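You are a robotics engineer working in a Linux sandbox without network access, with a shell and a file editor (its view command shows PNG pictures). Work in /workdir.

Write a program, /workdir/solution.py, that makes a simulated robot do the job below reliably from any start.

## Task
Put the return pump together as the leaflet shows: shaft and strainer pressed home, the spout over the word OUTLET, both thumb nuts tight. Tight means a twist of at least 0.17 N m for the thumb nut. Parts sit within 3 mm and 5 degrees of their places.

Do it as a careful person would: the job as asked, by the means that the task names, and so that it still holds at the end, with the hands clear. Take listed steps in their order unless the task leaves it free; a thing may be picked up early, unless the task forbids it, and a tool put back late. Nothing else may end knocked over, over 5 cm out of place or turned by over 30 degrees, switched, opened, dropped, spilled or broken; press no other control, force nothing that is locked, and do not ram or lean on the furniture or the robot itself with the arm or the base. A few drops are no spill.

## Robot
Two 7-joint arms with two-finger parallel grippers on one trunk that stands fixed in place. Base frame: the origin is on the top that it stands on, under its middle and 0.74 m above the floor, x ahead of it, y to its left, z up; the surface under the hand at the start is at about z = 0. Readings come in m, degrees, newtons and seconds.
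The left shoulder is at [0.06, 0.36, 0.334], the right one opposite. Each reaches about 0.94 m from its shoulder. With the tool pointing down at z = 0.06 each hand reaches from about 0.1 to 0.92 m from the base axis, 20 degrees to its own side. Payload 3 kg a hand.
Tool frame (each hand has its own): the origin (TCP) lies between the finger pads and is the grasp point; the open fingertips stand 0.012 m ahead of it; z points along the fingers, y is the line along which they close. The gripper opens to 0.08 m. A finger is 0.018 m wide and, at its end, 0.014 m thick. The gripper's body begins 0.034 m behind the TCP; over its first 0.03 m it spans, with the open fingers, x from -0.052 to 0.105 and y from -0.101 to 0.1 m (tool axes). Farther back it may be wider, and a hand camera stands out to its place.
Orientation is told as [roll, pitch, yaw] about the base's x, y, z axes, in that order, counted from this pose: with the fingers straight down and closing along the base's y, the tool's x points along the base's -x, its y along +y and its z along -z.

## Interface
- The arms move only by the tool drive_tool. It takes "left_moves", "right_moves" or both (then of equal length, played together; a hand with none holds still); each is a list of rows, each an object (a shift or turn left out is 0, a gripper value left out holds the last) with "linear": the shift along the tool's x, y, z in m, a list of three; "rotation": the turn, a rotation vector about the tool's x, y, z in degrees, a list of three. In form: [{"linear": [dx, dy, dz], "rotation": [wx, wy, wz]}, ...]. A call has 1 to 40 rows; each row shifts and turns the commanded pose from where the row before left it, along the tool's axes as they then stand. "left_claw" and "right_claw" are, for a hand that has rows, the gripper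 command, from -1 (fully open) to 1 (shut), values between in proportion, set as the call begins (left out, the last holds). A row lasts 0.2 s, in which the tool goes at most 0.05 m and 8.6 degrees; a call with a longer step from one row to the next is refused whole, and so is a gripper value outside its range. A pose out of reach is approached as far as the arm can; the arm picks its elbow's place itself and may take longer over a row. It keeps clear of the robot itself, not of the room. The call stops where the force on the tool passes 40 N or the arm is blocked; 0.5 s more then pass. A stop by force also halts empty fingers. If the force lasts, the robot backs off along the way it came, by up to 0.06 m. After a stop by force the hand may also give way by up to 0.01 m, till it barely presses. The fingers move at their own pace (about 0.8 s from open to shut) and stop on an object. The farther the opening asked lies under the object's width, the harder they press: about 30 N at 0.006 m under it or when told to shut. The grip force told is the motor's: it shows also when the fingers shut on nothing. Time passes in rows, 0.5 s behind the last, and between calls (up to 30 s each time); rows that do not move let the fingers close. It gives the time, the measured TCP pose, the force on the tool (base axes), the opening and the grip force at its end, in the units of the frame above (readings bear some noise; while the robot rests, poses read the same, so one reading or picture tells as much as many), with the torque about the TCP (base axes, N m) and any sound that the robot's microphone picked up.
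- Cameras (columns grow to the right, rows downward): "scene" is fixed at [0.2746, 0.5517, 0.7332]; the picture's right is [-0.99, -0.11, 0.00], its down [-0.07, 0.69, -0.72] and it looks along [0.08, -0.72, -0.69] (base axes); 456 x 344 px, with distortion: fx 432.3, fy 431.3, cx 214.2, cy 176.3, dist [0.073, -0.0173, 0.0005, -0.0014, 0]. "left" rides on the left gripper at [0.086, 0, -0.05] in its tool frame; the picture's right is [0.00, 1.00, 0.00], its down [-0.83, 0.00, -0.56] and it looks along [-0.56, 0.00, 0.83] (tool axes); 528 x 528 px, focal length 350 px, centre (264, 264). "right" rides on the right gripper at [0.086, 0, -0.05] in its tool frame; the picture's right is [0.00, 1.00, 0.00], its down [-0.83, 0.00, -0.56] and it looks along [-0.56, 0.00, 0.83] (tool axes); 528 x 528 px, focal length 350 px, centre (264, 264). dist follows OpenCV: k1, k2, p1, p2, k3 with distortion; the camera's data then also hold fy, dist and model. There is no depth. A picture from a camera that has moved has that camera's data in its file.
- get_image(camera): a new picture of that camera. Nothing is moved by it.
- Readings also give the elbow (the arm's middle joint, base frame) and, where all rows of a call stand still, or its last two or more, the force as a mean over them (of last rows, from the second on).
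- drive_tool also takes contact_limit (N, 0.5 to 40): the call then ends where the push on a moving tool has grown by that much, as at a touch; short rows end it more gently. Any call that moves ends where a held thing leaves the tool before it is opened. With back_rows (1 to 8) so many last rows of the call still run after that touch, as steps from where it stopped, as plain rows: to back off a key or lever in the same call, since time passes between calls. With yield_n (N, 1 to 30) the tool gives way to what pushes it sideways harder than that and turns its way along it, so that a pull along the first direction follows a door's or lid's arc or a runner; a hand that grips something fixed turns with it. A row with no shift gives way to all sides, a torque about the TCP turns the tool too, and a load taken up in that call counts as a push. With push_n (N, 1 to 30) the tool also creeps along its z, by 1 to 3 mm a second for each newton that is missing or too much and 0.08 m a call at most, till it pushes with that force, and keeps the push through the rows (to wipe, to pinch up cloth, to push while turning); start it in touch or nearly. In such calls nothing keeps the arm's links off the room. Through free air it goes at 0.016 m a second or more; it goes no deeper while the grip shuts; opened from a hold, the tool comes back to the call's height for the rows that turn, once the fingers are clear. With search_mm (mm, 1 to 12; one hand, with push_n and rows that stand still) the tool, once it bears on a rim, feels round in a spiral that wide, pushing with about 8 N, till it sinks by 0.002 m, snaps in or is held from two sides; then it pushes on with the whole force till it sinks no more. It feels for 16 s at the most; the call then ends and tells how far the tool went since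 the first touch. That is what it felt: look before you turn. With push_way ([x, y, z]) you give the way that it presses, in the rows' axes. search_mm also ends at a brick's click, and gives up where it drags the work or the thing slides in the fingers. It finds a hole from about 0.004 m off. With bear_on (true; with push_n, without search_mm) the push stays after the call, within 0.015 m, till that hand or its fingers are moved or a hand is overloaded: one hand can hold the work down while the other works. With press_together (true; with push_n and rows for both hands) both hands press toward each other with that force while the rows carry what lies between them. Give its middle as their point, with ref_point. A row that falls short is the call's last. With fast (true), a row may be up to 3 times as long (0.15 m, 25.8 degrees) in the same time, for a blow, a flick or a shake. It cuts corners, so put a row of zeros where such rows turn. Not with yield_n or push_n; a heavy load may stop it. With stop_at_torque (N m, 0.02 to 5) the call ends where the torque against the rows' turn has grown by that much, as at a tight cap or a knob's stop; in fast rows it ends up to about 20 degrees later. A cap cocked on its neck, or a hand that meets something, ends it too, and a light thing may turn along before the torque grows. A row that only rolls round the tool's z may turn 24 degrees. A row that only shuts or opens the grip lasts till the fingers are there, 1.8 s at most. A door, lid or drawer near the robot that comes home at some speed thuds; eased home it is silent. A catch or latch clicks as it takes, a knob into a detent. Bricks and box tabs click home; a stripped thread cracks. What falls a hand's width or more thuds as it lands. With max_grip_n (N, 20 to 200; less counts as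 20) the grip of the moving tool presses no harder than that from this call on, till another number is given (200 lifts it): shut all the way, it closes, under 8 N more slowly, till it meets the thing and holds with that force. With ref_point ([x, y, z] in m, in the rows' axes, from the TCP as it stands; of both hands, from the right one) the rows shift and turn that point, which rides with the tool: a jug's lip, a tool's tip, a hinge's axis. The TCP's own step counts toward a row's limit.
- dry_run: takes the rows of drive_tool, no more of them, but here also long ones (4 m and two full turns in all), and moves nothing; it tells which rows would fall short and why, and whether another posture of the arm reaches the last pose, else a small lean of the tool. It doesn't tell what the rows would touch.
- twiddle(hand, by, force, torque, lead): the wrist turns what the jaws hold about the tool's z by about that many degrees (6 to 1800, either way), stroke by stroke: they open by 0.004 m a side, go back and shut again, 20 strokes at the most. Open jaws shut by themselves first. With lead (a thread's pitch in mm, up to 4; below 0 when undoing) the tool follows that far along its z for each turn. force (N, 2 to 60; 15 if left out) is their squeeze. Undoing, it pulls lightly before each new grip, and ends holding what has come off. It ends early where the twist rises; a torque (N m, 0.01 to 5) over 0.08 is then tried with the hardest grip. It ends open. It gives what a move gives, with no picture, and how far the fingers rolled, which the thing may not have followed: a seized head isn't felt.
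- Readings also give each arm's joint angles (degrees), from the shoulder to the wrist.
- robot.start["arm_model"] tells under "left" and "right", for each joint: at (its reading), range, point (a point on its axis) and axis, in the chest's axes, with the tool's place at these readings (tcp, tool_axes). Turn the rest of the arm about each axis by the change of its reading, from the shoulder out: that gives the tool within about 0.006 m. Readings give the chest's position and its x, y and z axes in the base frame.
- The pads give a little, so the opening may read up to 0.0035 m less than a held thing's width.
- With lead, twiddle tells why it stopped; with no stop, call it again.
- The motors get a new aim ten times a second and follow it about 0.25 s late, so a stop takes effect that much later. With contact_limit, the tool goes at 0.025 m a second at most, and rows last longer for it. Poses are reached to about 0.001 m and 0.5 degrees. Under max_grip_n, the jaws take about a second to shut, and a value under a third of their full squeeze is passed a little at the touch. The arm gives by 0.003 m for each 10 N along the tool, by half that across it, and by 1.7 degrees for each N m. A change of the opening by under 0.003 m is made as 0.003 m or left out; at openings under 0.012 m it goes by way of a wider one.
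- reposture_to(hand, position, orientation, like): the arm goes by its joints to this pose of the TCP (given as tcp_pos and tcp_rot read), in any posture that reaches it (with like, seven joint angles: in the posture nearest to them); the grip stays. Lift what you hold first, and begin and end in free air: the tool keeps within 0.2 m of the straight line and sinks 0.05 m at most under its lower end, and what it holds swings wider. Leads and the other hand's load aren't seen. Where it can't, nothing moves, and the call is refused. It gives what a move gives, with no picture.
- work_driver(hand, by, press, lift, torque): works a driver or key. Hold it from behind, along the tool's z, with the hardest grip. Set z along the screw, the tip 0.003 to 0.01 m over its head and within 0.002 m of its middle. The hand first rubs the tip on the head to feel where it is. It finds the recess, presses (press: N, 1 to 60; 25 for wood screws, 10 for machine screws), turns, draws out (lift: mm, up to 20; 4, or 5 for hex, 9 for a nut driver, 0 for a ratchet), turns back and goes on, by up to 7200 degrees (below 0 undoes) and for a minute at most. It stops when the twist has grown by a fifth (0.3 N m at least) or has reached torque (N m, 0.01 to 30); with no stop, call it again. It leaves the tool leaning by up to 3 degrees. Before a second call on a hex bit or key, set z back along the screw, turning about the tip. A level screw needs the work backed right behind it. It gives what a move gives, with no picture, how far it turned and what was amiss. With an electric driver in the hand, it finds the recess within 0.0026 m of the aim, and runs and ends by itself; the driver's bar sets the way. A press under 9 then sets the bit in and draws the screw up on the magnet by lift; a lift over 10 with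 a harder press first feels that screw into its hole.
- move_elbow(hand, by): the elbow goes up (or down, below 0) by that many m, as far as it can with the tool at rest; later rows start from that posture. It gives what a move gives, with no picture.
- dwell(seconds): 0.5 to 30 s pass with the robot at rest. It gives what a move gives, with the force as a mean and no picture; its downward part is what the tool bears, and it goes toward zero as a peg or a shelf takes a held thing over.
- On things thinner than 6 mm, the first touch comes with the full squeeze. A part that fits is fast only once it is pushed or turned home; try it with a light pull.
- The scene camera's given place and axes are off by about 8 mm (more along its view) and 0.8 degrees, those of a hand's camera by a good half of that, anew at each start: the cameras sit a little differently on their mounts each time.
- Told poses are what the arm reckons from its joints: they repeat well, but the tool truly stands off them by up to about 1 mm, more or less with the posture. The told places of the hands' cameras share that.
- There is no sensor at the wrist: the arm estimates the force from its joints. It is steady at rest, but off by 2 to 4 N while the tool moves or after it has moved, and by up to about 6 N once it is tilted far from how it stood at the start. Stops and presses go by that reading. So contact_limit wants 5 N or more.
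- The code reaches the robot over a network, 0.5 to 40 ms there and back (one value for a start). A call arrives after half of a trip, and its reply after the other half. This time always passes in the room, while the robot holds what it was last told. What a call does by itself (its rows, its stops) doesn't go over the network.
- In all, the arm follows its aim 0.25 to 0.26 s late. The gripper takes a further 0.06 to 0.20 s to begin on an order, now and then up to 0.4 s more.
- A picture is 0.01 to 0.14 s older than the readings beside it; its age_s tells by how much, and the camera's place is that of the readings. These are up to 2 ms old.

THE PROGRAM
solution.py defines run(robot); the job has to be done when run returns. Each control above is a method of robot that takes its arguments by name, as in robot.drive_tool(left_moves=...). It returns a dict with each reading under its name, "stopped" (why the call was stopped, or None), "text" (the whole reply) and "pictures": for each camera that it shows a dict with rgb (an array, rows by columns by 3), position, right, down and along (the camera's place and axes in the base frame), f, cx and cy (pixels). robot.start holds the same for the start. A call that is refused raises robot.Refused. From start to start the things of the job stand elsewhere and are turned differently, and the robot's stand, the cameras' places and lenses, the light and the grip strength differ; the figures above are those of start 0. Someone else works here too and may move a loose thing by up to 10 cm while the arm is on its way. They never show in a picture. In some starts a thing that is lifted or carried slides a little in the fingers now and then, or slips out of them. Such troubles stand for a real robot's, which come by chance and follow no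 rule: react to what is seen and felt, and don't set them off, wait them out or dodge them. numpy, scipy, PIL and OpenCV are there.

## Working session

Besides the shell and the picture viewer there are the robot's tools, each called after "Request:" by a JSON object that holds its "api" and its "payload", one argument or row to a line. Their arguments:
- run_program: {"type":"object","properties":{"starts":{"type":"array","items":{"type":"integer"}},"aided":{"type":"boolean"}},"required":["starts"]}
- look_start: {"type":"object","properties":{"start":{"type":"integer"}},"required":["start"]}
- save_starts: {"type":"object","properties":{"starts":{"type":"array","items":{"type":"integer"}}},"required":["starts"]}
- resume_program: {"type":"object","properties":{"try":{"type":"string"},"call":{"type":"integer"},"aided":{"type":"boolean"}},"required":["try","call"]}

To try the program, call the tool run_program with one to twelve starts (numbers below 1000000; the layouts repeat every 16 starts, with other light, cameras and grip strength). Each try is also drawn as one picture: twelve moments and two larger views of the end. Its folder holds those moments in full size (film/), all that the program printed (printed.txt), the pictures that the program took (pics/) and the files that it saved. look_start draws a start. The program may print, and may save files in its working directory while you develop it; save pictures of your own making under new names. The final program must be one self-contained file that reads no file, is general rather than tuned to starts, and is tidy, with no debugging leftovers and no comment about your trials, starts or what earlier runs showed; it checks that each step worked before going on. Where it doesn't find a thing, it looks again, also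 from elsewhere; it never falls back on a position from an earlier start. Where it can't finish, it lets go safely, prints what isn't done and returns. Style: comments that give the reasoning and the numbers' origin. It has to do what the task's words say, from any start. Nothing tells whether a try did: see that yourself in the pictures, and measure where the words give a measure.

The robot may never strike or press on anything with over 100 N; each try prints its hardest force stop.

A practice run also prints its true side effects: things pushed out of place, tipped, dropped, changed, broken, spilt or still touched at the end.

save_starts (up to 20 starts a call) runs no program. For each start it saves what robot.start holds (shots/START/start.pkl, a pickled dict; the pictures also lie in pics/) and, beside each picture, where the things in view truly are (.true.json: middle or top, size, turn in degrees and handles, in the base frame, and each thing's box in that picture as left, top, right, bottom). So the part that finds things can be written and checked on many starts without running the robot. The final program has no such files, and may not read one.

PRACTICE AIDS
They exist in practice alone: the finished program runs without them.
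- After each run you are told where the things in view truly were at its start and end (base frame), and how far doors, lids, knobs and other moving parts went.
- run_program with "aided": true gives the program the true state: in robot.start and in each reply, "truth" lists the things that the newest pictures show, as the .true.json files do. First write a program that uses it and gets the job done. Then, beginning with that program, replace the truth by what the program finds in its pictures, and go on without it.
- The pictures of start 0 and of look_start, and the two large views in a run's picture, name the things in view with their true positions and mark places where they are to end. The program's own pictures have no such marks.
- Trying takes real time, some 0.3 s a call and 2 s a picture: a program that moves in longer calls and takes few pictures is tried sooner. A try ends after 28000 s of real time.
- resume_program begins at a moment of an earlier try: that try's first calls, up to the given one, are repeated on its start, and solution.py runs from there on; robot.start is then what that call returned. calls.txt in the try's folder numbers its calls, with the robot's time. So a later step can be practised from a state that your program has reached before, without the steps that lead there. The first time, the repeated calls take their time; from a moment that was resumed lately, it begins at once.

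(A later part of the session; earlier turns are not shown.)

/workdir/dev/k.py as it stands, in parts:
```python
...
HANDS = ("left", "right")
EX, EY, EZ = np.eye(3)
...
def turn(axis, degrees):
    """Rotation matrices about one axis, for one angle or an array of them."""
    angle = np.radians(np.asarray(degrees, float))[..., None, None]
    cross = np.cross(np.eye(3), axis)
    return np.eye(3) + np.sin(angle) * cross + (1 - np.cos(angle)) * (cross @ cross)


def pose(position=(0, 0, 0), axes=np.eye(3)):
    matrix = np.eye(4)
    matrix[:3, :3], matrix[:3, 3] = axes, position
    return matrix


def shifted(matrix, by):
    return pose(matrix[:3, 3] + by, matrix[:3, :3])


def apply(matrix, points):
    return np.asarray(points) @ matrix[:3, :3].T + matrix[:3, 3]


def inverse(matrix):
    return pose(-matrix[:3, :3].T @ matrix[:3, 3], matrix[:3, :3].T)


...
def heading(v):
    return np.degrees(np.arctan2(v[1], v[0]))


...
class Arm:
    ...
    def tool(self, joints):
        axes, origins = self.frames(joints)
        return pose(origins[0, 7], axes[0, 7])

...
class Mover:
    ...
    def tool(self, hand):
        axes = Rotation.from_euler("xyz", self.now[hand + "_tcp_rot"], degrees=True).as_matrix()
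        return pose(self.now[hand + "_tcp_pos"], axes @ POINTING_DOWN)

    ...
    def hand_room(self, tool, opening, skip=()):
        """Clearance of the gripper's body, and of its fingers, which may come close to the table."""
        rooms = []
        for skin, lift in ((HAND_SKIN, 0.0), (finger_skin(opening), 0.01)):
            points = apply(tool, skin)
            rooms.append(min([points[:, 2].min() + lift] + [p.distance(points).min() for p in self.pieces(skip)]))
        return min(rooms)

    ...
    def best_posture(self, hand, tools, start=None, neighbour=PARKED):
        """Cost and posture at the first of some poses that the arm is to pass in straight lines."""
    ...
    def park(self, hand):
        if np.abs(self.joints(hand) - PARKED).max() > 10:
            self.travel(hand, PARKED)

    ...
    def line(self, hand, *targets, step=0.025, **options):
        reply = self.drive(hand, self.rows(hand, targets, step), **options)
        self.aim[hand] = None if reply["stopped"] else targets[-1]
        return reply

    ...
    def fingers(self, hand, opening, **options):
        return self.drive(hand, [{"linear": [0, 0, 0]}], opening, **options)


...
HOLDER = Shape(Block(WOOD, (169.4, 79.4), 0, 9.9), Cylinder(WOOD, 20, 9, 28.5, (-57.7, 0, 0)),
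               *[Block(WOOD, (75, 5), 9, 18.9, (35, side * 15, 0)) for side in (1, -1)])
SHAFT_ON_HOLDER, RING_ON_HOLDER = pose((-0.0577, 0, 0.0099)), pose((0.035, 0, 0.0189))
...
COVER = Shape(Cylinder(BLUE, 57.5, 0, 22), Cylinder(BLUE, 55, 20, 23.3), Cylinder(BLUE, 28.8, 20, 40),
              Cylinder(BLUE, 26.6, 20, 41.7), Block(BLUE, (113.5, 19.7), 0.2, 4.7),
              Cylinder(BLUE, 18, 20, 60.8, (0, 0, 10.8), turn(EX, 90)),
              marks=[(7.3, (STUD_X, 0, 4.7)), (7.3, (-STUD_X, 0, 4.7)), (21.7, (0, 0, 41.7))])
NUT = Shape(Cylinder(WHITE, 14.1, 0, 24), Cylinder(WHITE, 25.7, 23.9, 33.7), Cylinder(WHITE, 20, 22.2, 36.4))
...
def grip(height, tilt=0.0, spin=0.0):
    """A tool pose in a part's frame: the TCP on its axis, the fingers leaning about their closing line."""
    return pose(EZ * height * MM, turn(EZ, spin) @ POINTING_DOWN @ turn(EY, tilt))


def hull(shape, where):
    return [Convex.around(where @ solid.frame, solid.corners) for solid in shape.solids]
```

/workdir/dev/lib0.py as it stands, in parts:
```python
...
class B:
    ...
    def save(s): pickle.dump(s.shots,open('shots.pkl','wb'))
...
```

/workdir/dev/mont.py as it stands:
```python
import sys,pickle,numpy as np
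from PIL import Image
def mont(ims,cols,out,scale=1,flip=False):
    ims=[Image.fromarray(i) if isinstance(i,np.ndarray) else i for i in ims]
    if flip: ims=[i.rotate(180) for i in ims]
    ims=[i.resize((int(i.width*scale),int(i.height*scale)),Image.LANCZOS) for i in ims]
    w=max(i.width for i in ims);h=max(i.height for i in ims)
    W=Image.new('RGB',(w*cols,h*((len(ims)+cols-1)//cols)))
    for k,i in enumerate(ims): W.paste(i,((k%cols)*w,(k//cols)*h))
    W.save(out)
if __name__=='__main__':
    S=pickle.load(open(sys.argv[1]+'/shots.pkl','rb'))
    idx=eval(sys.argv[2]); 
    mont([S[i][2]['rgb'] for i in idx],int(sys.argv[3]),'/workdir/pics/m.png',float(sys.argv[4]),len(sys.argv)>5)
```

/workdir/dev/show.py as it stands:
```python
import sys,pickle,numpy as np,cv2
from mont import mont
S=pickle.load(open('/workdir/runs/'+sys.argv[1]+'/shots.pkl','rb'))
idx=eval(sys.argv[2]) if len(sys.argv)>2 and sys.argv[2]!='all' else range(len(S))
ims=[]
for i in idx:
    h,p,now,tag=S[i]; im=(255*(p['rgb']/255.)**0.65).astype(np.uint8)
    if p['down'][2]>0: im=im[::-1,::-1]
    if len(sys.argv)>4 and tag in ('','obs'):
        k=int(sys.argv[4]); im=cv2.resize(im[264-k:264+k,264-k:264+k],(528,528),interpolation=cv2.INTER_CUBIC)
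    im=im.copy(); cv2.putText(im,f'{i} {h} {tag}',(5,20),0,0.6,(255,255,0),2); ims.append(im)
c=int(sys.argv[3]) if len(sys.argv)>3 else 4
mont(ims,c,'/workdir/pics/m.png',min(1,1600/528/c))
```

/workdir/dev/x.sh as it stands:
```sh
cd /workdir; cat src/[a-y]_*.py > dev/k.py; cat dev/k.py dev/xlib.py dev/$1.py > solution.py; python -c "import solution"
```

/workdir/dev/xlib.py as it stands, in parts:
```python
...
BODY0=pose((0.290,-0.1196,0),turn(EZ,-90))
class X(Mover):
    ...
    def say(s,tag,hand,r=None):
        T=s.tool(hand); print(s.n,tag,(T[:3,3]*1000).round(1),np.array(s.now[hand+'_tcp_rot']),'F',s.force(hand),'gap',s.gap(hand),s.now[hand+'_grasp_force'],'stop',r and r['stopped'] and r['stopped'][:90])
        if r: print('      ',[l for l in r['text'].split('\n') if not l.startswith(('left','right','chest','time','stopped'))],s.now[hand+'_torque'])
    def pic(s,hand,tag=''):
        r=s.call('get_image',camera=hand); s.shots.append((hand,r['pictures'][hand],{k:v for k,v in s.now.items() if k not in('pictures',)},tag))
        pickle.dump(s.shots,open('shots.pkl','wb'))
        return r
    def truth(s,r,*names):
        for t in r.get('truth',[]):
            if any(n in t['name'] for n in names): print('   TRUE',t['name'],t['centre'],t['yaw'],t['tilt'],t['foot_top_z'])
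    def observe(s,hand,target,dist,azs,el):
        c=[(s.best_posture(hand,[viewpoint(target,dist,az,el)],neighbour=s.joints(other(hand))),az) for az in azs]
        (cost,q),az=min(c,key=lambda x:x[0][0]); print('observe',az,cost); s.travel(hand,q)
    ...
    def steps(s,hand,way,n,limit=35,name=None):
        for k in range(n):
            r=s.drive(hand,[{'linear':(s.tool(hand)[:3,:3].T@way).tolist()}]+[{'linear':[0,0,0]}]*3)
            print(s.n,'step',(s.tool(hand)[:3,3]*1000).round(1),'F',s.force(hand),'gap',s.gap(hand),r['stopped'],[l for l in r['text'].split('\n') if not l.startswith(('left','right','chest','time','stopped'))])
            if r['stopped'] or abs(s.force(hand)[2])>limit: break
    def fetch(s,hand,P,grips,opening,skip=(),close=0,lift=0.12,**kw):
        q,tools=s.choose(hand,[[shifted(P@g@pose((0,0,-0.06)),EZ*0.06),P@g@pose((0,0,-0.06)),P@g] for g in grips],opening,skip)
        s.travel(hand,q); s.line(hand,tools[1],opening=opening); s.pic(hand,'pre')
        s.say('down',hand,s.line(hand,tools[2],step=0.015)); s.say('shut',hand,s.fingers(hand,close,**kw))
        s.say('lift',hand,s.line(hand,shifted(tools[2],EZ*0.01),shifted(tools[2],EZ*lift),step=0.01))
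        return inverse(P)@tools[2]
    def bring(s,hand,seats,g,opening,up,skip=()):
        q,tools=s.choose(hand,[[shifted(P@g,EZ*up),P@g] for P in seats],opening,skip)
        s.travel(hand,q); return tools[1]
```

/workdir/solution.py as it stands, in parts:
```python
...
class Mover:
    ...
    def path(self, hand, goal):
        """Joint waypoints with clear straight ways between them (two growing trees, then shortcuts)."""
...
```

View /workdir/pics/m.png

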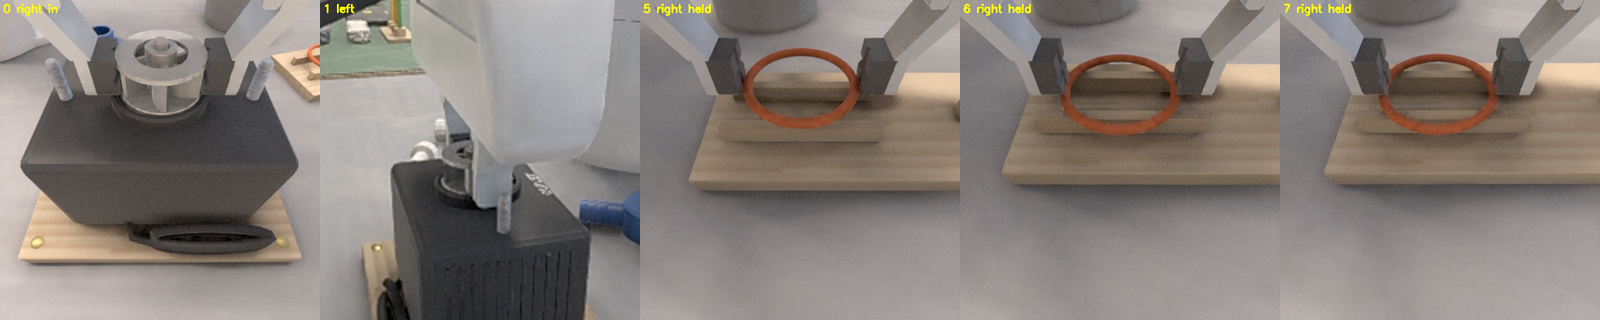

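```bash
cd /workdir
cat > dev/x2.py <<'E'
def run(robot):
    m=X(robot); W,O='right','left'
    H=pose((0.1352,0.1107,0),turn(EZ,-73.87)); m.obstacles['holder']=hull(HOLDER,H)
    g=m.fetch(W,H@RING_ON_HOLDER,[pose(axes=turn(EZ,a))@pose((0.0261,0,0))@grip(2.1+8,0,sp) for sp in (90,270) for a in (0,180)],0.016,close=0,lift=0.12,skip=('holder',))
    m.truth(m.pic(W,'held'),'ring')
    T=m.bring(W,[BODY0@pose((0,0,0.1085),turn(EZ,a)) for a in (90,270)],g,0.004,0.05,('body',))
    m.observe(O,apply(BODY0,(0,0,0.10)),0.30,[-60,-75,-90,-105,-120],22)
    m.say('hover',W,m.line(W,shifted(T,EZ*0.01))); m.truth(m.pic(W,'hover'),'ring'); m.pic(O)
    m.say('in',W,m.line(W,T,step=0.001,contact_limit=6)); m.truth(m.pic(W,'in'),'ring'); m.pic(O)
    m.say('open',W,m.fingers(W,0.012)); m.truth(m.pic(W,'open'),'ring'); m.line(W,shifted(m.tool(W),EZ*0.05)); m.truth(m.pic(W,'after'),'ring'); m.pic(O)
E
bash dev/x.sh x2
```

```text
(no output)
```

Request:
{"api": "resume_program", "payload": {
  "try": "017_start0",
  "call": 96,
  "aided": true
}}

```text
start 0: the program ran to its end; ended at 154 s after 24 calls; force stops 0; side effects: none; picture: runs/018_start0/film.png
truly, at the start (base frame, m): impeller middle [0.296, 0.044, 0.033], turned -42.0 degrees; orange seal ring middle [0.145, 0.077, 0.021], turned -74.0 degrees; blue pump cover middle [0.142, -0.193, 0.021], turned 61.0 degrees; ceramic shaft middle [0.119, 0.166, 0.051], turned -74.0 degrees; thumb nut middle [0.285, -0.353, 0.013], turned 62.0 degrees; thumb nut middle [0.237, -0.427, 0.013], turned 158.0 degrees; intake strainer middle [0.447, -0.345, 0.018], turned 138.0 degrees; leaflet middle [0.577, -0.037, 0.133], turned -106.0 degrees
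truly, at the end (base frame, m): impeller middle [0.29, -0.12, 0.077], turned -104.0 degrees; orange seal ring middle [0.29, -0.12, 0.086], turned 178.0 degrees; blue pump cover middle [0.142, -0.193, 0.021], turned 61.0 degrees; ceramic shaft middle [0.29, -0.12, 0.071], turned 0.0 degrees; thumb nut middle [0.285, -0.353, 0.013], turned 62.0 degrees; thumb nut middle [0.237, -0.427, 0.013], turned 158.0 degrees; intake strainer middle [0.447, -0.345, 0.018], turned 138.0 degrees; leaflet middle [0.577, -0.037, 0.133], turned -106.0 degrees; pump parts holder middle [0.135, 0.111, 0.014], turned -74.0 degrees
choose 0.6815161916073561 [  55.4841   -1.3454   22.0739  152.1941    1.041    29.0567 -119.4875]
4 down [152.7  51.8  28.9] [   0.1   -0.2 -163.8] F [-0.2  2.2  0. ] gap 0.0158 0.2 stop None
       [] [-0.38, 0.09, -0.04]
5 shut [152.7  51.8  28.8] [   0.1   -0.2 -163.8] F [-0.2  2.2 -0.1] gap 0.0048 29.8 stop None
       [] [-0.36, 0.1, -0.04]
6 lift [152.1  52.  149.3] [   0.1   -0.2 -163.8] F [ 1.6 -0.3  1.8] gap 0.0048 30.0 stop None
       [] [-0.02, 0.0, -0.1]
   TRUE orange seal ring [0.145, 0.076, 0.142] -75.0 0 [0.14, 0.144]
choose 2.520702996054284 [-10.5831 -54.4908  73.0912 165.226   64.1675  59.9169 -84.2057]
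observe -105 0.6393076855630586
14 hover [ 264.2 -119.8  128.6] [ 0.1 -0.1 90. ] F [1.4 1.2 0.7] gap 0.0048 30.2 stop None
       [] [-0.03, 0.03, -0.12]
   TRUE orange seal ring [0.29, -0.119, 0.121] 178.0 0 [0.119, 0.123]
17 in [ 264.3 -119.9  121.5] [ 0.2  0.  90. ] F [0.6 2.2 1.5] gap 0.0042 30.2 stop stopped in row 10 (right hand): the force on the tool changed by as much as was asked; the
       [] [-0.12, -0.17, 0.04]
   TRUE orange seal ring [0.29, -0.119, 0.114] 169.0 0 [0.112, 0.116]
20 open [ 264.3 -120.2  122.3] [ 0.1  0.  90. ] F [ 1.3 -0.4  1. ] gap 0.0122 0.1 stop None
       [] [0.21, 0.06, 0.03]
   TRUE orange seal ring [0.29, -0.12, 0.086] 178.0 0 [0.084, 0.088]
   TRUE orange seal ring [0.29, -0.12, 0.086] 178.0 0 [0.084, 0.088]
```

```bash
cd /workdir; python dev/show.py 018_start0 all 5 70; cat runs/018_start0/calls.txt | tail -25| tr '\n' ';'
```

```text
96 130.5 s reposture_to;97 131.3 s reposture_to;98 132.5 s drive_tool;99 132.5 s get_image;100 134.0 s drive_tool;101 134.9 s drive_tool;102 138.0 s drive_tool;103 138.0 s get_image;104 139.6 s reposture_to;105 141.2 s reposture_to;106 143.8 s reposture_to;107 145.4 s reposture_to;108 147.1 s reposture_to;109 148.4 s reposture_to;110 149.3 s drive_tool;111 149.3 s get_image;112 149.3 s get_image;113 151.9 s drive_tool;114 151.9 s get_image;115 151.9 s get_image;116 153.4 s drive_tool;117 153.4 s get_image;118 154.5 s drive_tool;119 154.5 s get_image;120 154.5 s get_image;
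```

View /workdir/pics/m.png

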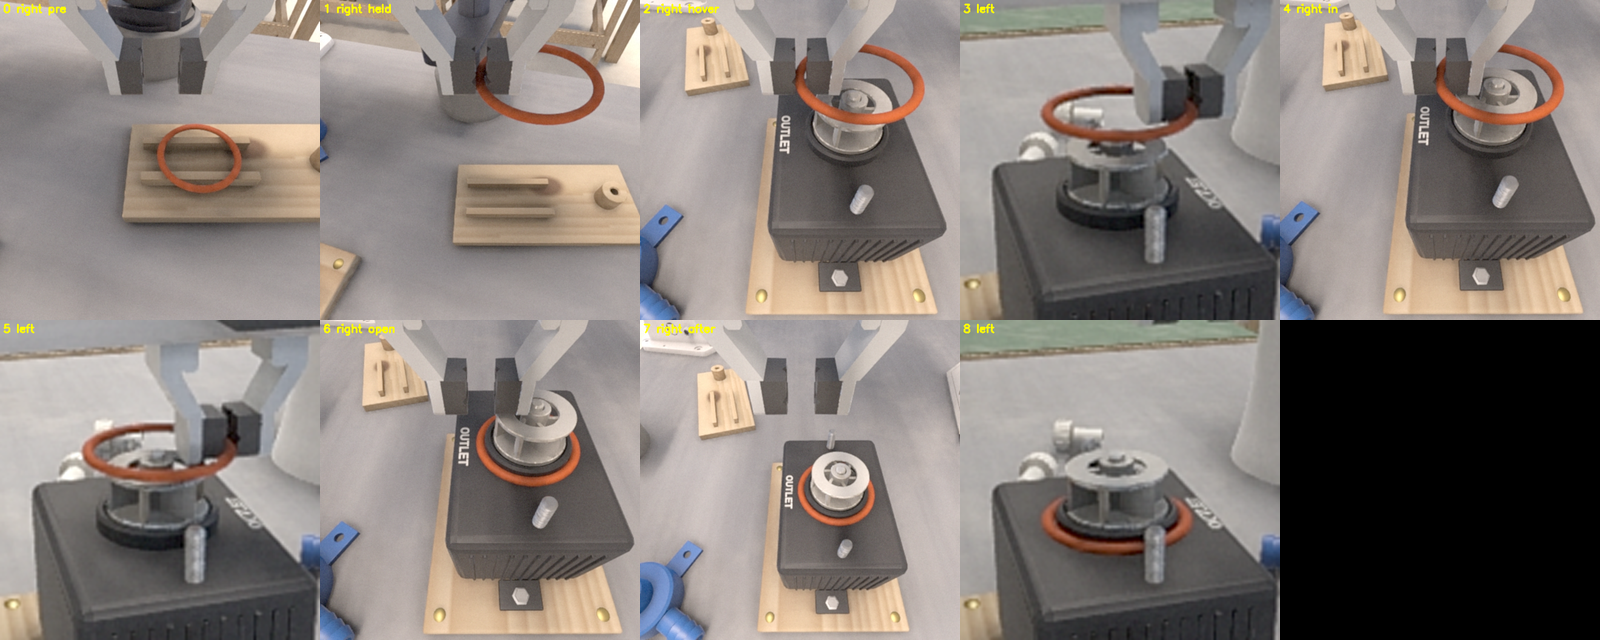

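```bash
cd /workdir
cat > dev/x2.py <<'E'
def run(robot):
    m=X(robot); W,O='left','right'
    m.line(O,shifted(m.tool(O),EZ*0.05)); m.line(W,shifted(m.tool(W),EZ*0.05));  m.park(O)
    H=pose((0.1352,0.1107,0),turn(EZ,-73.87)); m.obstacles['holder']=hull(HOLDER,H)
    C=pose((0.12777,-0.18462,0),turn(EZ,60.89))
    g=m.fetch(W,C,[grip(38,0,sp) for sp in range(0,360,15)],0.05,close=0,lift=0.14)
    m.truth(m.pic(W,'held'),'cover'); m.load[W]=apply(inverse(g),COVER.corners[::9])
    T=m.bring(W,[BODY0@pose((0,0,0.086))],g,0.028,0.07,('body',))
    m.observe(O,apply(BODY0,(0,0,0.10)),0.30,[60,75,90,105,45,30],22)
    m.say('hover',W,m.line(W,shifted(T,EZ*0.032))); m.truth(m.pic(W,'hover'),'cover'); m.pic(O)
    m.say('in',W,m.line(W,shifted(T,EZ*0.02),step=0.002,contact_limit=6)); m.truth(m.pic(W,'in'),'cover'); m.pic(O)
    m.steps(W,-EZ*0.0015,22,14); m.truth(m.pic(W,'in'),'cover'); m.pic(O)
    m.say('open',W,m.fingers(W,0.04)); m.line(W,shifted(m.tool(W),EZ*0.07)); m.truth(m.pic(W,'after'),'cover'); m.pic(O)
E
bash dev/x.sh x2
```

```text
(no output)
```

Request:
{"api": "resume_program", "payload": {
  "try": "018_start0",
  "call": 120,
  "aided": true
}}

```text
start 0: the program ran to its end; ended at 209 s after 45 calls; force stops 0; side effects: none; picture: runs/019_start0/film.png
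truly, at the start (base frame, m): impeller middle [0.296, 0.044, 0.033], turned -42.0 degrees; orange seal ring middle [0.145, 0.077, 0.021], turned -74.0 degrees; blue pump cover middle [0.142, -0.193, 0.021], turned 61.0 degrees; ceramic shaft middle [0.119, 0.166, 0.051], turned -74.0 degrees; thumb nut middle [0.285, -0.353, 0.013], turned 62.0 degrees; thumb nut middle [0.237, -0.427, 0.013], turned 158.0 degrees; intake strainer middle [0.447, -0.345, 0.018], turned 138.0 degrees; leaflet middle [0.577, -0.037, 0.133], turned -106.0 degrees
truly, at the end (base frame, m): impeller middle [0.29, -0.12, 0.076], turned -103.0 degrees; orange seal ring middle [0.29, -0.12, 0.086], turned -179.0 degrees; blue pump cover middle [0.274, -0.12, 0.109], turned -90.0 degrees; ceramic shaft middle [0.29, -0.12, 0.071], turned 1.0 degrees; intake strainer middle [0.447, -0.345, 0.018], turned 138.0 degrees; leaflet middle [0.577, -0.037, 0.133], turned -106.0 degrees; pump parts holder middle [0.135, 0.111, 0.014], turned -74.0 degrees
choose 0.2721150699489957 [ 91.1575  14.9845  -8.2083 127.431    3.4544  37.7817 -38.6167]
11 down [ 127.8 -184.3   37.8] [   0.     0.1 -119.1] F [-0.8 -1.1  1.4] gap 0.05 0.0 stop None
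       [] [0.13, 0.02, 0.08]
12 shut [ 127.7 -184.3   37.9] [   0.     0.1 -119.1] F [-0.3 -1.1  1.3] gap 0.0273 29.8 stop None
       [] [0.14, 0.07, 0.08]
13 lift [ 128.3 -184.3  178.1] [   0.     0.1 -119.1] F [ 0.3 -0.4 -0.2] gap 0.0273 30.3 stop None
       [] [0.06, 0.02, -0.15]
   TRUE blue pump cover [0.142, -0.193, 0.161] 61.0 0 [0.14, 0.182]
choose 1.071782093723561 [  -1.1558   21.0274   66.3133  128.951   -27.3495   45.6617 -186.4543]
observe 105 2.2374308047674965
22 hover [ 290.  -119.7  156. ] [-0.1  0.  89.9] F [-0.2 -1.  -0.1] gap 0.0271 30.0 stop None
       [] [0.1, -0.02, -0.07]
   TRUE blue pump cover [0.274, -0.119, 0.132] -90.0 0 [0.111, 0.154]
25 in [ 290.3 -119.7  144. ] [ 0.   0.  89.9] F [0.9 0.7 0.5] gap 0.0271 30.0 stop None
       [] [-0.09, 0.28, 0.01]
   TRUE blue pump cover [0.274, -0.119, 0.121] -90.0 0 [0.1, 0.142]
28 step [ 290.3 -119.8  142.8] F [ 0.2 -0.4  0.3] gap 0.0271 None []
29 step [ 290.2 -119.7  141.1] F [ 0.1 -1.2  1. ] gap 0.0271 None []
30 step [ 290.2 -119.6  139.8] F [-0.4  0.3  0.6] gap 0.0271 None []
31 step [ 290.  -119.5  137.8] F [ 0.  -0.7  0.3] gap 0.0271 None []
32 step [ 290.4 -119.5  136.8] F [ 0.4 -1.3  0. ] gap 0.0271 None []
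33 step [ 290.1 -119.7  134.9] F [ 0.8 -0.6  0.2] gap 0.0271 None []
34 step [ 290.4 -119.3  133.6] F [ 1.1 -1.5  0.2] gap 0.0271 None []
35 step [ 290.4 -119.8  133.2] F [0.9 0.  3.1] gap 0.0271 None []
36 step [ 290.5 -120.2  133.4] F [0.1 2.  8.7] gap 0.0271 None []
37 step [ 290.4 -120.   133.4] F [ 0.2  1.  11.3] gap 0.0271 None []
38 step [ 290.3 -120.1  133.2] F [ 0.1  1.  13.3] gap 0.0271 None []
39 step [ 290.2 -120.6  132.5] F [ 0.7  2.3 16.5] gap 0.0271 None []
   TRUE blue pump cover [0.274, -0.12, 0.109] -90.0 0 [0.088, 0.13]
42 open [ 290.  -120.6  132.4] [ 0.   0.  89.9] F [ 0.9 -0.7 -0.1] gap 0.0401 0.1 stop None
       [] [-0.05, 0.14, -0.15]
   TRUE blue pump cover [0.274, -0.12, 0.109] -90.0 0 [0.088, 0.13]
```

```bash
cd /workdir; python dev/show.py 019_start0 all 5 70; cat runs/019_start0/calls.txt | tail -5| tr '\n' ';'
```

```text
161 206.4 s get_image;162 207.8 s drive_tool;163 208.9 s drive_tool;164 209.0 s get_image;165 209.0 s get_image;
```

View /workdir/pics/m.png

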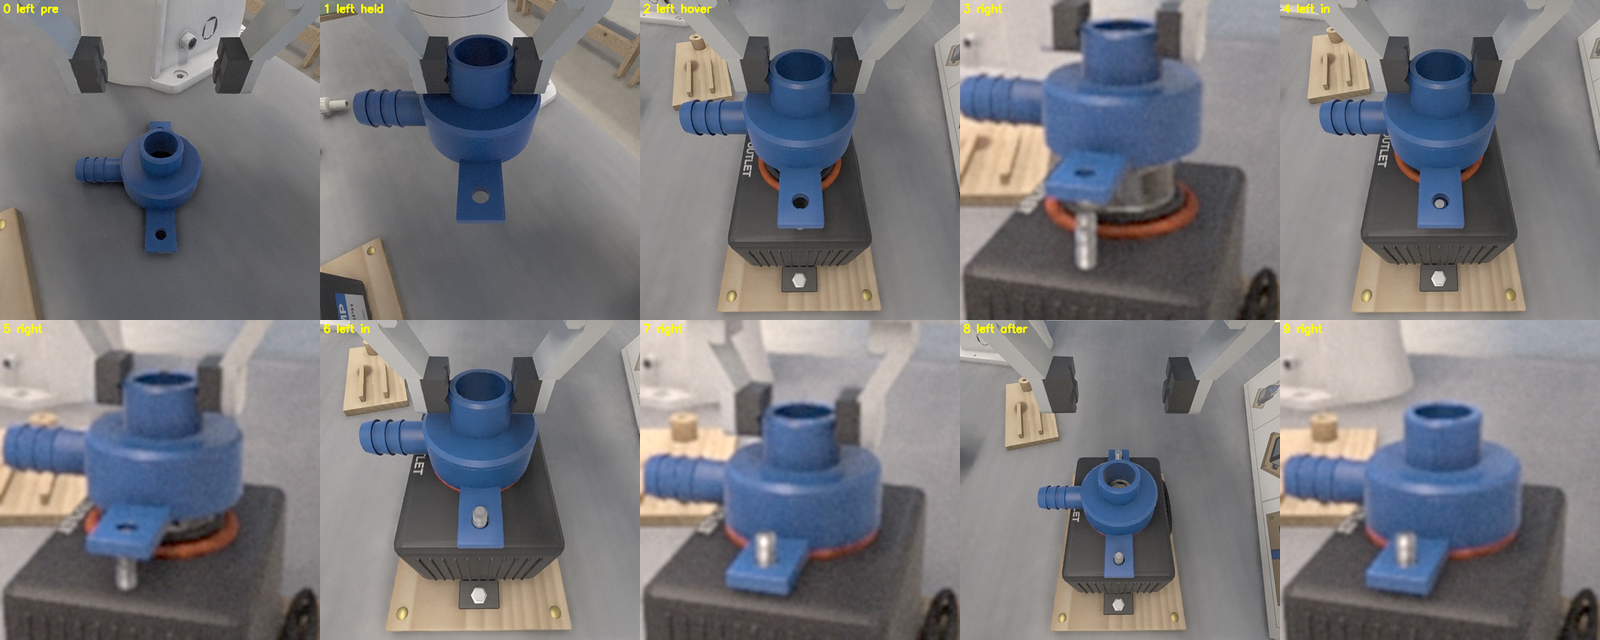

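```bash
cd /workdir
cat > dev/x2.py <<'E'
def run(robot):
    m=X(robot); W,O='left','right'
    m.line(W,shifted(m.tool(W),EZ*0.05)); m.line(O,shifted(m.tool(O),EZ*0.05));  m.park(O)
    m.obstacles['cover']=hull(COVER,BODY0@pose((0,0,0.088)))
    N=pose((0.29315,-0.33648,0.0126),turn(EZ,62)@turn(EY,-90))
    for tilt in (45,-45):
      for sp in (0,180):
        T=N@grip(29,tilt,sp)@pose((0,0,-0.005)); print(tilt,sp,T[:3,2],T[:3,0],m.hand_room(T,0.04),[m.best_posture(h,[shifted(T,EZ*0.12),T])[0] for h in HANDS])
    g=m.fetch(W,N,[grip(29,tilt,sp)@pose((0,0,-0.005)) for tilt in (45,-45) for sp in (0,180)],0.042,close=0,lift=0.14)
    m.truth(m.pic(W,'held'),'nut'); m.load[W]=apply(inverse(g),NUT.corners[::9])
    T=m.bring(W,[BODY0@pose((-0.046,0,0.1015),turn(EZ,a)) for a in range(0,360,15)],g,0.034,0.09)
    m.observe(O,apply(BODY0,(-0.046,0,0.11)),0.27,[60,75,90,105,45,30,15,0],22)
    m.say('hover',W,m.line(W,shifted(T,EZ*0.01))); m.truth(m.pic(W,'hover'),'nut'); m.pic(O)
    m.steps(W,-EZ*0.0015,22,8); m.truth(m.pic(W,'in'),'nut'); m.pic(O)
E
bash dev/x.sh x2
```

```text
(no output)
```

Request:
{"api": "resume_program", "payload": {
  "try": "019_start0",
  "call": 165,
  "aided": true
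}}

```text
start 0: the program crashed; ended at 218 s after 5 calls; force stops 0; side effects: none; picture: runs/020_start0/film.png
truly, at the start (base frame, m): impeller middle [0.296, 0.044, 0.033], turned -42.0 degrees; orange seal ring middle [0.145, 0.077, 0.021], turned -74.0 degrees; blue pump cover middle [0.142, -0.193, 0.021], turned 61.0 degrees; ceramic shaft middle [0.119, 0.166, 0.051], turned -74.0 degrees; thumb nut middle [0.285, -0.353, 0.013], turned 62.0 degrees; thumb nut middle [0.237, -0.427, 0.013], turned 158.0 degrees; intake strainer middle [0.447, -0.345, 0.018], turned 138.0 degrees; leaflet middle [0.577, -0.037, 0.133], turned -106.0 degrees
truly, at the end (base frame, m): impeller middle [0.29, -0.12, 0.076], turned -103.0 degrees; orange seal ring middle [0.29, -0.12, 0.086], turned -179.0 degrees; blue pump cover middle [0.274, -0.12, 0.109], turned -90.0 degrees; ceramic shaft middle [0.29, -0.12, 0.071], turned 0.0 degrees; thumb nut middle [0.285, -0.353, 0.013], turned 62.0 degrees; thumb nut middle [0.237, -0.427, 0.013], turned 158.0 degrees; intake strainer middle [0.447, -0.345, 0.018], turned 138.0 degrees; leaflet middle [0.577, -0.037, 0.133], turned -106.0 degrees; pump parts holder middle [0.135, 0.111, 0.014], turned -74.0 degrees
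45 0 [ 0.332   0.6243 -0.7071] [-0.332  -0.6243 -0.7071] -0.03477615433949867 [inf, np.float64(5.354091848765813)]
45 180 [0.332  0.6243 0.7071] [-0.332  -0.6243  0.7071] -0.09841576464628796 [inf, inf]
-45 0 [0.332  0.6243 0.7071] [ 0.332   0.6243 -0.7071] -0.12033607486307095 [inf, inf]
-45 180 [ 0.332   0.6243 -0.7071] [0.332  0.6243 0.7071] 0.0048218254069479875 [inf, np.float64(3.9913007405183007)]
choose inf None
Traceback (most recent call last):
  File "solution.py", line 864, in run
    g=m.fetch(W,N,[grip(29,tilt,sp)@pose((0,0,-0.005)) for tilt in (45,-45) for sp in (0,180)],0.042,close=0,lift=0.14)
  File "solution.py", line 849, in fetch
    s.travel(hand,q); s.line(hand,tools[1],opening=opening); s.pic(hand,'pre')
    ~~~~~~~~^^^^^^^^
  File "solution.py", line 405, in travel
    for corner in self.path(hand, goal):
                  ~~~~~~~~~^^^^^^^^^^^^
  File "solution.py", line 369, in path
    ends = np.array([start, goal])
ValueError: setting an array element with a sequence. The requested array has an inhomogeneous shape after 1 dimensions. The detected shape was (2,) + inhomogeneous part.
```

```bash
cd /workdir; sed -i "s/W,O='left','right'/W,O='right','left'/; s/\[60,75,90,105,45,30,15,0\]/range(-180,180,15)/" dev/x2.py; bash dev/x.sh x2
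```

```text
(no output)
```

Request:
{"api": "resume_program", "payload": {
  "try": "019_start0",
  "call": 165,
  "aided": true
}}

```text
start 0: the program crashed; ended at 228 s after 12 calls; force stops 0; side effects: none; picture: runs/021_start0/film.png
truly, at the start (base frame, m): impeller middle [0.296, 0.044, 0.033], turned -42.0 degrees; orange seal ring middle [0.145, 0.077, 0.021], turned -74.0 degrees; blue pump cover middle [0.142, -0.193, 0.021], turned 61.0 degrees; ceramic shaft middle [0.119, 0.166, 0.051], turned -74.0 degrees; thumb nut middle [0.285, -0.353, 0.013], turned 62.0 degrees; thumb nut middle [0.237, -0.427, 0.013], turned 158.0 degrees; intake strainer middle [0.447, -0.345, 0.018], turned 138.0 degrees; leaflet middle [0.577, -0.037, 0.133], turned -106.0 degrees
truly, at the end (base frame, m): impeller middle [0.29, -0.12, 0.076], turned -103.0 degrees; blue pump cover middle [0.274, -0.12, 0.109], turned -90.0 degrees; ceramic shaft middle [0.29, -0.12, 0.071], turned 0.0 degrees; thumb nut middle [0.285, -0.353, 0.013], turned 62.0 degrees; thumb nut middle [0.237, -0.427, 0.013], turned 158.0 degrees; intake strainer middle [0.447, -0.345, 0.018], turned 138.0 degrees; leaflet middle [0.577, -0.037, 0.133], turned -106.0 degrees
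45 0 [ 0.332   0.6243 -0.7071] [-0.332  -0.6243 -0.7071] -0.03477615433949867 [inf, np.float64(5.527425182099146)]
45 180 [0.332  0.6243 0.7071] [-0.332  -0.6243  0.7071] -0.09841576464628796 [inf, inf]
-45 0 [0.332  0.6243 0.7071] [ 0.332   0.6243 -0.7071] -0.12033607486307095 [inf, inf]
-45 180 [ 0.332   0.6243 -0.7071] [0.332  0.6243 0.7071] 0.0048218254069479875 [inf, np.float64(4.062725983559274)]
choose 7.036650348262128 [-127.7566   53.5191   74.1467  157.4152  157.8201  -28.6646  -92.1746]
Traceback (most recent call last):
  File "solution.py", line 280, in call
    reply = getattr(self.robot, control)(**arguments)
Refused: it found no way there; nothing moved

The above exception was the direct cause of the following exception:

Traceback (most recent call last):
  File "solution.py", line 864, in run
    g=m.fetch(W,N,[grip(29,tilt,sp)@pose((0,0,-0.005)) for tilt in (45,-45) for sp in (0,180)],0.042,close=0,lift=0.14)
  File "solution.py", line 849, in fetch
    s.travel(hand,q); s.line(hand,tools[1],opening=opening); s.pic(hand,'pre')
    ~~~~~~~~^^^^^^^^
  File "solution.py", line 412, in travel
    reply = self.call("reposture_to", hand=hand, position=tool[:3, 3].tolist(),
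  File "solution.py", line 819, in call
    r=super().call(control,**a); s.n+=1; return r
  File "solution.py", line 282, in call
    raise Trouble(f"{control} was refused: {refusal}") from refusal
<run_path>.Trouble: reposture_to was refused: it found no way there; nothing moved
```

```bash
cd /workdir; cat > dev/t3.py <<'E'
import sys; sys.path.insert(0,'/workdir')
from solution import *
class R: start={}
m=X(R)
m.obstacles['cover']=hull(COVER,BODY0@pose((0,0,0.088)))
def lying(c,yaw,half): 
    R=turn(EZ,yaw)@turn(EY,-90); return pose(np.array(c)-R@EZ*half,R)
for N in (lying((0.285,-0.353,0.0126),62,0.018),lying((0.237,-0.427,0.0126),158,0.018)):
  print()
  for tilt,sp in ((-45,180),(-60,180),(-75,180),(-90,180),(90,0),(80,0),(70,0)):
    g=grip(29,tilt,sp)@pose((0,0,-0.004)); T=N@g
    out=[round(m.hand_room(T,0.04),3),[round(m.best_posture(h,[shifted(T,EZ*0.12),T])[0],1) for h in HANDS]]
    for x in (-0.046,0.046):
      for h in HANDS:
        c=[]
        for a in range(0,360,15):
            T=BODY0@pose((x,0,0.1),turn(EZ,a))@g
            if m.hand_room(T,0.034)>0.002: c.append((round(m.best_posture(h,[shifted(T,EZ*0.08),T])[0],1),a))
        out.append(min(c+[(99,0)]))
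    print(tilt,sp,str(out).replace('np.float64',''))
E
python dev/t3.py
```

```text
-45 180 [(0.004), [inf, (3.8)], ((0.6), 180), ((0.6), 150), ((1.7), 225), ((3.4), 225)]
-60 180 [(0.011), [inf, (5.4)], ((0.6), 165), ((0.6), 150), ((2.6), 0), ((3.6), 0)]
-75 180 [(0.013), [(5.6), (3.1)], ((0.7), 165), ((0.6), 150), (99, 0), ((3.9), 0)]
-90 180 [(0.015), [(1.3), inf], ((2.1), 150), ((2.0), 150), (99, 0), (99, 0)]
90 0 [(0.015), [(6.0), inf], ((0.4), 150), ((0.4), 150), (99, 0), (99, 0)]
80 0 [(0.013), [inf, (2.5)], ((0.4), 165), ((0.3), 150), (99, 0), ((5.2), 345)]
70 0 [(0.012), [inf, (4.0)], ((0.4), 165), ((0.3), 150), (99, 0), ((3.6), 0)]

-45 180 [(0.004), [inf, (0.7)], ((0.6), 180), ((0.6), 150), ((1.7), 225), ((3.4), 225)]
-60 180 [(0.011), [inf, (3.0)], ((0.6), 165), ((0.6), 150), ((2.6), 0), ((3.6), 0)]
-75 180 [(0.013), [inf, inf], ((0.7), 165), ((0.6), 150), (99, 0), ((3.9), 0)]
-90 180 [(0.015), [inf, inf], ((2.1), 150), ((2.0), 150), (99, 0), (99, 0)]
90 0 [(0.015), [inf, inf], ((0.4), 150), ((0.4), 150), (99, 0), (99, 0)]
80 0 [(0.013), [inf, inf], ((0.4), 165), ((0.3), 150), (99, 0), ((5.2), 345)]
70 0 [(0.012), [inf, inf], ((0.4), 165), ((0.3), 150), (99, 0), ((3.6), 0)]
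```

```bash
cd /workdir; sed -i "s/N=pose((0.29315,-0.33648,0.0126),turn(EZ,62)@turn(EY,-90))/Rn=turn(EZ,158)@turn(EY,-90); N=pose(np.array((0.237,-0.427,0.0126))-Rn@EZ*0.018,Rn)/; s/for tilt in (45,-45):/for tilt in ():/" dev/x2.py; bash dev/x.sh x2
```

```text
(no output)
```

Request:
{"api": "resume_program", "payload": {
  "try": "019_start0",
  "call": 165,
  "aided": true
}}

```text
start 0: the program crashed; ended at 243 s after 21 calls; force stops 0; side effects: rp nut1 is still touched; picture: runs/022_start0/film.png
truly, at the start (base frame, m): impeller middle [0.296, 0.044, 0.033], turned -42.0 degrees; orange seal ring middle [0.145, 0.077, 0.021], turned -74.0 degrees; blue pump cover middle [0.142, -0.193, 0.021], turned 61.0 degrees; ceramic shaft middle [0.119, 0.166, 0.051], turned -74.0 degrees; thumb nut middle [0.285, -0.353, 0.013], turned 62.0 degrees; thumb nut middle [0.237, -0.427, 0.013], turned 158.0 degrees; intake strainer middle [0.447, -0.345, 0.018], turned 138.0 degrees; leaflet middle [0.577, -0.037, 0.133], turned -106.0 degrees
truly, at the end (base frame, m): impeller middle [0.29, -0.12, 0.076], turned -103.0 degrees; orange seal ring middle [0.29, -0.12, 0.086], turned -179.0 degrees; blue pump cover middle [0.274, -0.12, 0.109], turned -90.0 degrees; ceramic shaft middle [0.29, -0.12, 0.071], turned 0.0 degrees; thumb nut middle [0.285, -0.353, 0.013], turned 62.0 degrees; thumb nut middle [0.29, -0.075, 0.209], turned 84.0 degrees; intake strainer middle [0.447, -0.345, 0.018], turned 138.0 degrees; leaflet middle [0.577, -0.037, 0.133], turned -106.0 degrees; pump parts holder middle [0.135, 0.111, 0.014], turned -74.0 degrees
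choose 2.51695628540572 [-24.0397   3.1166   2.6577 153.0232   0.356   68.8616   0.408 ]
13 down [ 249.9 -432.8   16.6] [  0.  45. -22.] F [ 1.7 -0.1  2.6] gap 0.042 0.1 stop None
       [] [-0.15, 0.02, 0.11]
14 shut [ 249.9 -432.8   16.6] [  0.  45. -22.] F [ 1.7 -0.1  2.7] gap 0.0239 30.2 stop None
       [] [-0.16, 0.0, 0.11]
15 lift [ 250.1 -432.4  157.1] [  0.  45. -22.] F [-1.1  0.1 -0.3] gap 0.0239 30.0 stop None
       [] [0.0, 0.11, -0.12]
   TRUE thumb nut [0.285, -0.353, 0.013] 62.0 90 [0.0, 0.025]
   TRUE thumb nut [0.237, -0.427, 0.153] 167.0 90 [0.141, 0.166]
choose 0.8865752210828054 [  33.9896    6.0183   24.3649  128.7602  -13.5532   89.8997 -190.2372]
observe 0 5.553849576817623
Traceback (most recent call last):
  File "solution.py", line 867, in run
    m.observe(O,apply(BODY0,(-0.046,0,0.11)),0.27,range(-180,180,15),22)
    ~~~~~~~~~^^^^^^^^^^^^^^^^^^^^^^^^^^^^^^^^^^^^^^^^^^^^^^^^^^^^^^^^^^^
  File "solution.py", line 832, in observe
    (cost,q),az=min(c,key=lambda x:x[0][0]); print('observe',az,cost); s.travel(hand,q)
                                                                       ~~~~~~~~^^^^^^^^
  File "solution.py", line 405, in travel
    for corner in self.path(hand, goal):
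                  ~~~~~~~~~^^^^^^^^^^^^
  File "solution.py", line 400, in path
    raise Trouble(f"no clear way for the {hand} arm")
<run_path>.Trouble: no clear way for the left arm
```

```bash
cd /workdir; python - <<'E'
import pickle,numpy as np,cv2,sys
sys.path.insert(0,'dev')
from mont import mont
S=pickle.load(open('runs/022_start0/shots.pkl','rb'))
S2=pickle.load(open('runs/018_start0/shots.pkl','rb'))
f=lambda p,a,b,c,d:cv2.resize((255*(p['rgb'][a:b,c:d]/255.)**0.55).astype(np.uint8),None,fx=3,fy=3,interpolation=cv2.INTER_CUBIC)
mont([f(S[0][1],230,490,150,380),f(S[1][1],260,520,150,380)],2,'pics/m.png')
E
tail -22 runs/022_start0/calls.txt | tr '\n' ';'
```

```text
165 209.0 s get_image;166 210.1 s drive_tool;167 211.2 s drive_tool;168 212.8 s reposture_to;169 214.5 s reposture_to;170 216.2 s reposture_to;171 218.6 s reposture_to;172 221.0 s reposture_to;173 222.9 s reposture_to;174 224.7 s reposture_to;175 226.5 s reposture_to;176 227.7 s drive_tool;177 227.7 s get_image;178 229.2 s drive_tool;179 230.6 s drive_tool;180 234.3 s drive_tool;181 234.3 s get_image;182 235.9 s reposture_to;183 237.5 s reposture_to;184 239.1 s reposture_to;185 240.8 s reposture_to;186 243.2 s reposture_to;
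```

View /workdir/pics/m.png

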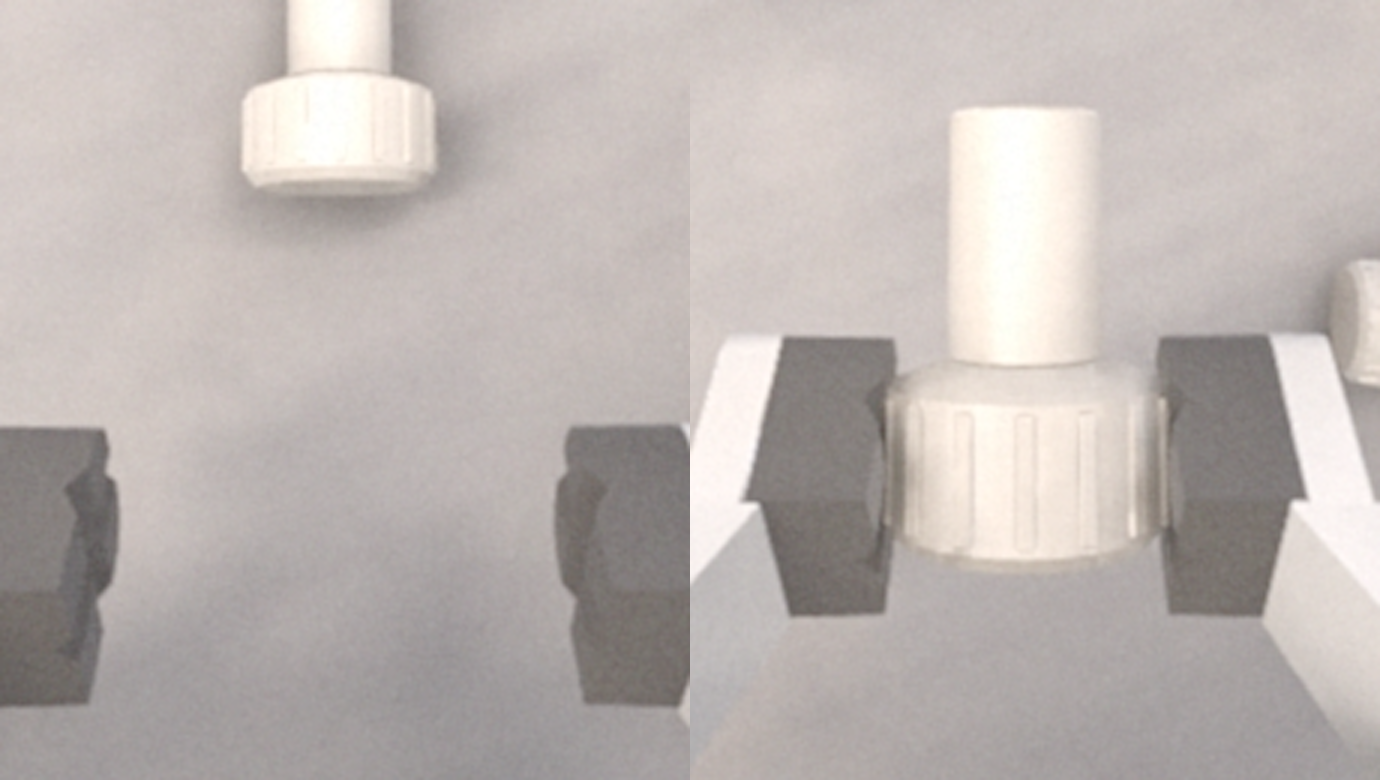

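```bash
cd /workdir; cat > dev/x2.py <<'E'
def run(robot):
    m=X(robot); W,O='right','left'
    m.obstacles['cover']=hull(COVER,BODY0@pose((0,0,0.088)))
    g=grip(29,-45,180)@pose((0,0,-0.005)); N=m.tool(W)@inverse(g); print(N)
    a=round(heading((inverse(BODY0)@N)[:3,0])/15)*15
    seat=BODY0@pose((-0.046,0,0.1015),turn(EZ,a)); T=seat@g
    m.say('hover',W,m.line(W,shifted(T,EZ*0.006))); m.truth(m.pic(W,'hover'),'nut')
    m.steps(W,-EZ*0.0015,22,8); m.truth(m.pic(W,'in'),'nut')
    m.say('open',W,m.fingers(W,0.034)); m.truth(m.pic(W,'open'),'nut'); m.line(W,m.tool(W)@pose((0,0,-0.04))); m.truth(m.pic(W,'back'),'nut')
E
bash dev/x.sh x2
```

```text
(no output)
```

Request:
{"api": "resume_program", "payload": {
  "try": "022_start0",
  "call": 186,
  "aided": true
}}

```text
start 0: the program ran to its end; ended at 268 s after 23 calls; force stops 0; side effects: none; picture: runs/023_start0/film.png
truly, at the start (base frame, m): impeller middle [0.296, 0.044, 0.033], turned -42.0 degrees; orange seal ring middle [0.145, 0.077, 0.021], turned -74.0 degrees; blue pump cover middle [0.142, -0.193, 0.021], turned 61.0 degrees; ceramic shaft middle [0.119, 0.166, 0.051], turned -74.0 degrees; thumb nut middle [0.285, -0.353, 0.013], turned 62.0 degrees; thumb nut middle [0.237, -0.427, 0.013], turned 158.0 degrees; intake strainer middle [0.447, -0.345, 0.018], turned 138.0 degrees; leaflet middle [0.577, -0.037, 0.133], turned -106.0 degrees
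truly, at the end (base frame, m): impeller middle [0.29, -0.12, 0.076], turned -103.0 degrees; orange seal ring middle [0.29, -0.12, 0.086], turned -179.0 degrees; blue pump cover middle [0.274, -0.12, 0.109], turned -90.0 degrees; ceramic shaft middle [0.29, -0.12, 0.071], turned 0.0 degrees; intake strainer middle [0.447, -0.345, 0.018], turned 138.0 degrees; pump parts holder middle [0.135, 0.111, 0.014], turned -74.0 degrees; leaflet middle [0.577, -0.037, 0.133], turned -106.0 degrees
[[ 0.2598 -0.9657 -0.0024  0.2906]
 [ 0.9657  0.2598  0.0006 -0.0739]
 [-0.     -0.0025  1.      0.1918]
 [ 0.      0.      0.      1.    ]]
1 hover [290.4 -70.6 139.7] [   0.2  -45.1 -105.2] F [-0.7  2.5  1.3] gap 0.0 17.4 stop None
       [] [-0.22, 0.0, 0.24]
3 step [290.4 -70.5 138.5] F [1.3 0.6 0.9] gap 0.0 None []
4 step [290.5 -70.3 136.8] F [0.9 1.4 1. ] gap 0.0 None []
5 step [290.4 -70.2 135.2] F [ 1.5 -0.1  0.6] gap 0.0 None []
6 step [290.4 -70.2 133.6] F [-0.1 -0.1 -0.8] gap 0.0 None []
7 step [290.8 -70.3 132.1] F [1.2 0.1 0.4] gap 0.0 None []
8 step [290.7 -70.1 130.6] F [ 1.2  2.2 -0.6] gap 0.0 None []
9 step [290.6 -70.  129.1] F [-0.4  0.6  0.3] gap 0.0 None []
10 step [290.7 -70.  127.4] F [-0.6  0.5  0.9] gap 0.0 None []
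11 step [290.5 -69.9 126.5] F [-1.   0.5 -0.1] gap 0.0 None []
12 step [290.7 -69.9 124.6] F [-0.7  3.4  0.5] gap 0.0 None []
13 step [290.5 -69.9 123.1] F [-0.2  3.1  1.3] gap 0.0 None []
14 step [290.7 -70.  121.3] F [-0.4  2.2  0.8] gap 0.0 None []
15 step [290.7 -69.9 120.3] F [-0.1  0.9  0.7] gap 0.0 None []
16 step [290.8 -69.9 118.4] F [0.4 0.2 1.3] gap 0.0 None []
17 step [290.8 -69.8 118. ] F [-1.3  0.1  5.1] gap 0.0 None []
18 step [290.8 -69.8 118. ] F [-2.5 -1.5 12.3] gap 0.0 None []
20 open [290.8 -69.8 117.9] [   0.2  -45.  -105.1] F [0.1 1.1 1. ] gap 0.034 0.1 stop None
       [] [-0.05, -0.04, 0.16]
```

```bash
cd /workdir; python dev/show.py 023_start0 all 4; cp pics/m.png pics/a.png; python -c "
from PIL import Image
a=Image.open('pics/a.png');b=Image.open('runs/023_start0/film.png');W=Image.new('RGB',(1600,a.height+b.height));W.paste(a);W.paste(b,(0,a.height));W.save('pics/m.png')"; ls runs/023_start0 runs/023_start0/film
```

```text
runs/023_start0:
calls.txt
film
film.png
pics
printed.txt
shots.pkl
solution.py

runs/023_start0/film:
00_209s.png
01_209s.png
02_221s.png
03_221s.png
04_234s.png
05_234s.png
06_247s.png
07_247s.png
08_260s.png
09_260s.png
10_268s.png
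11_268s.png
```

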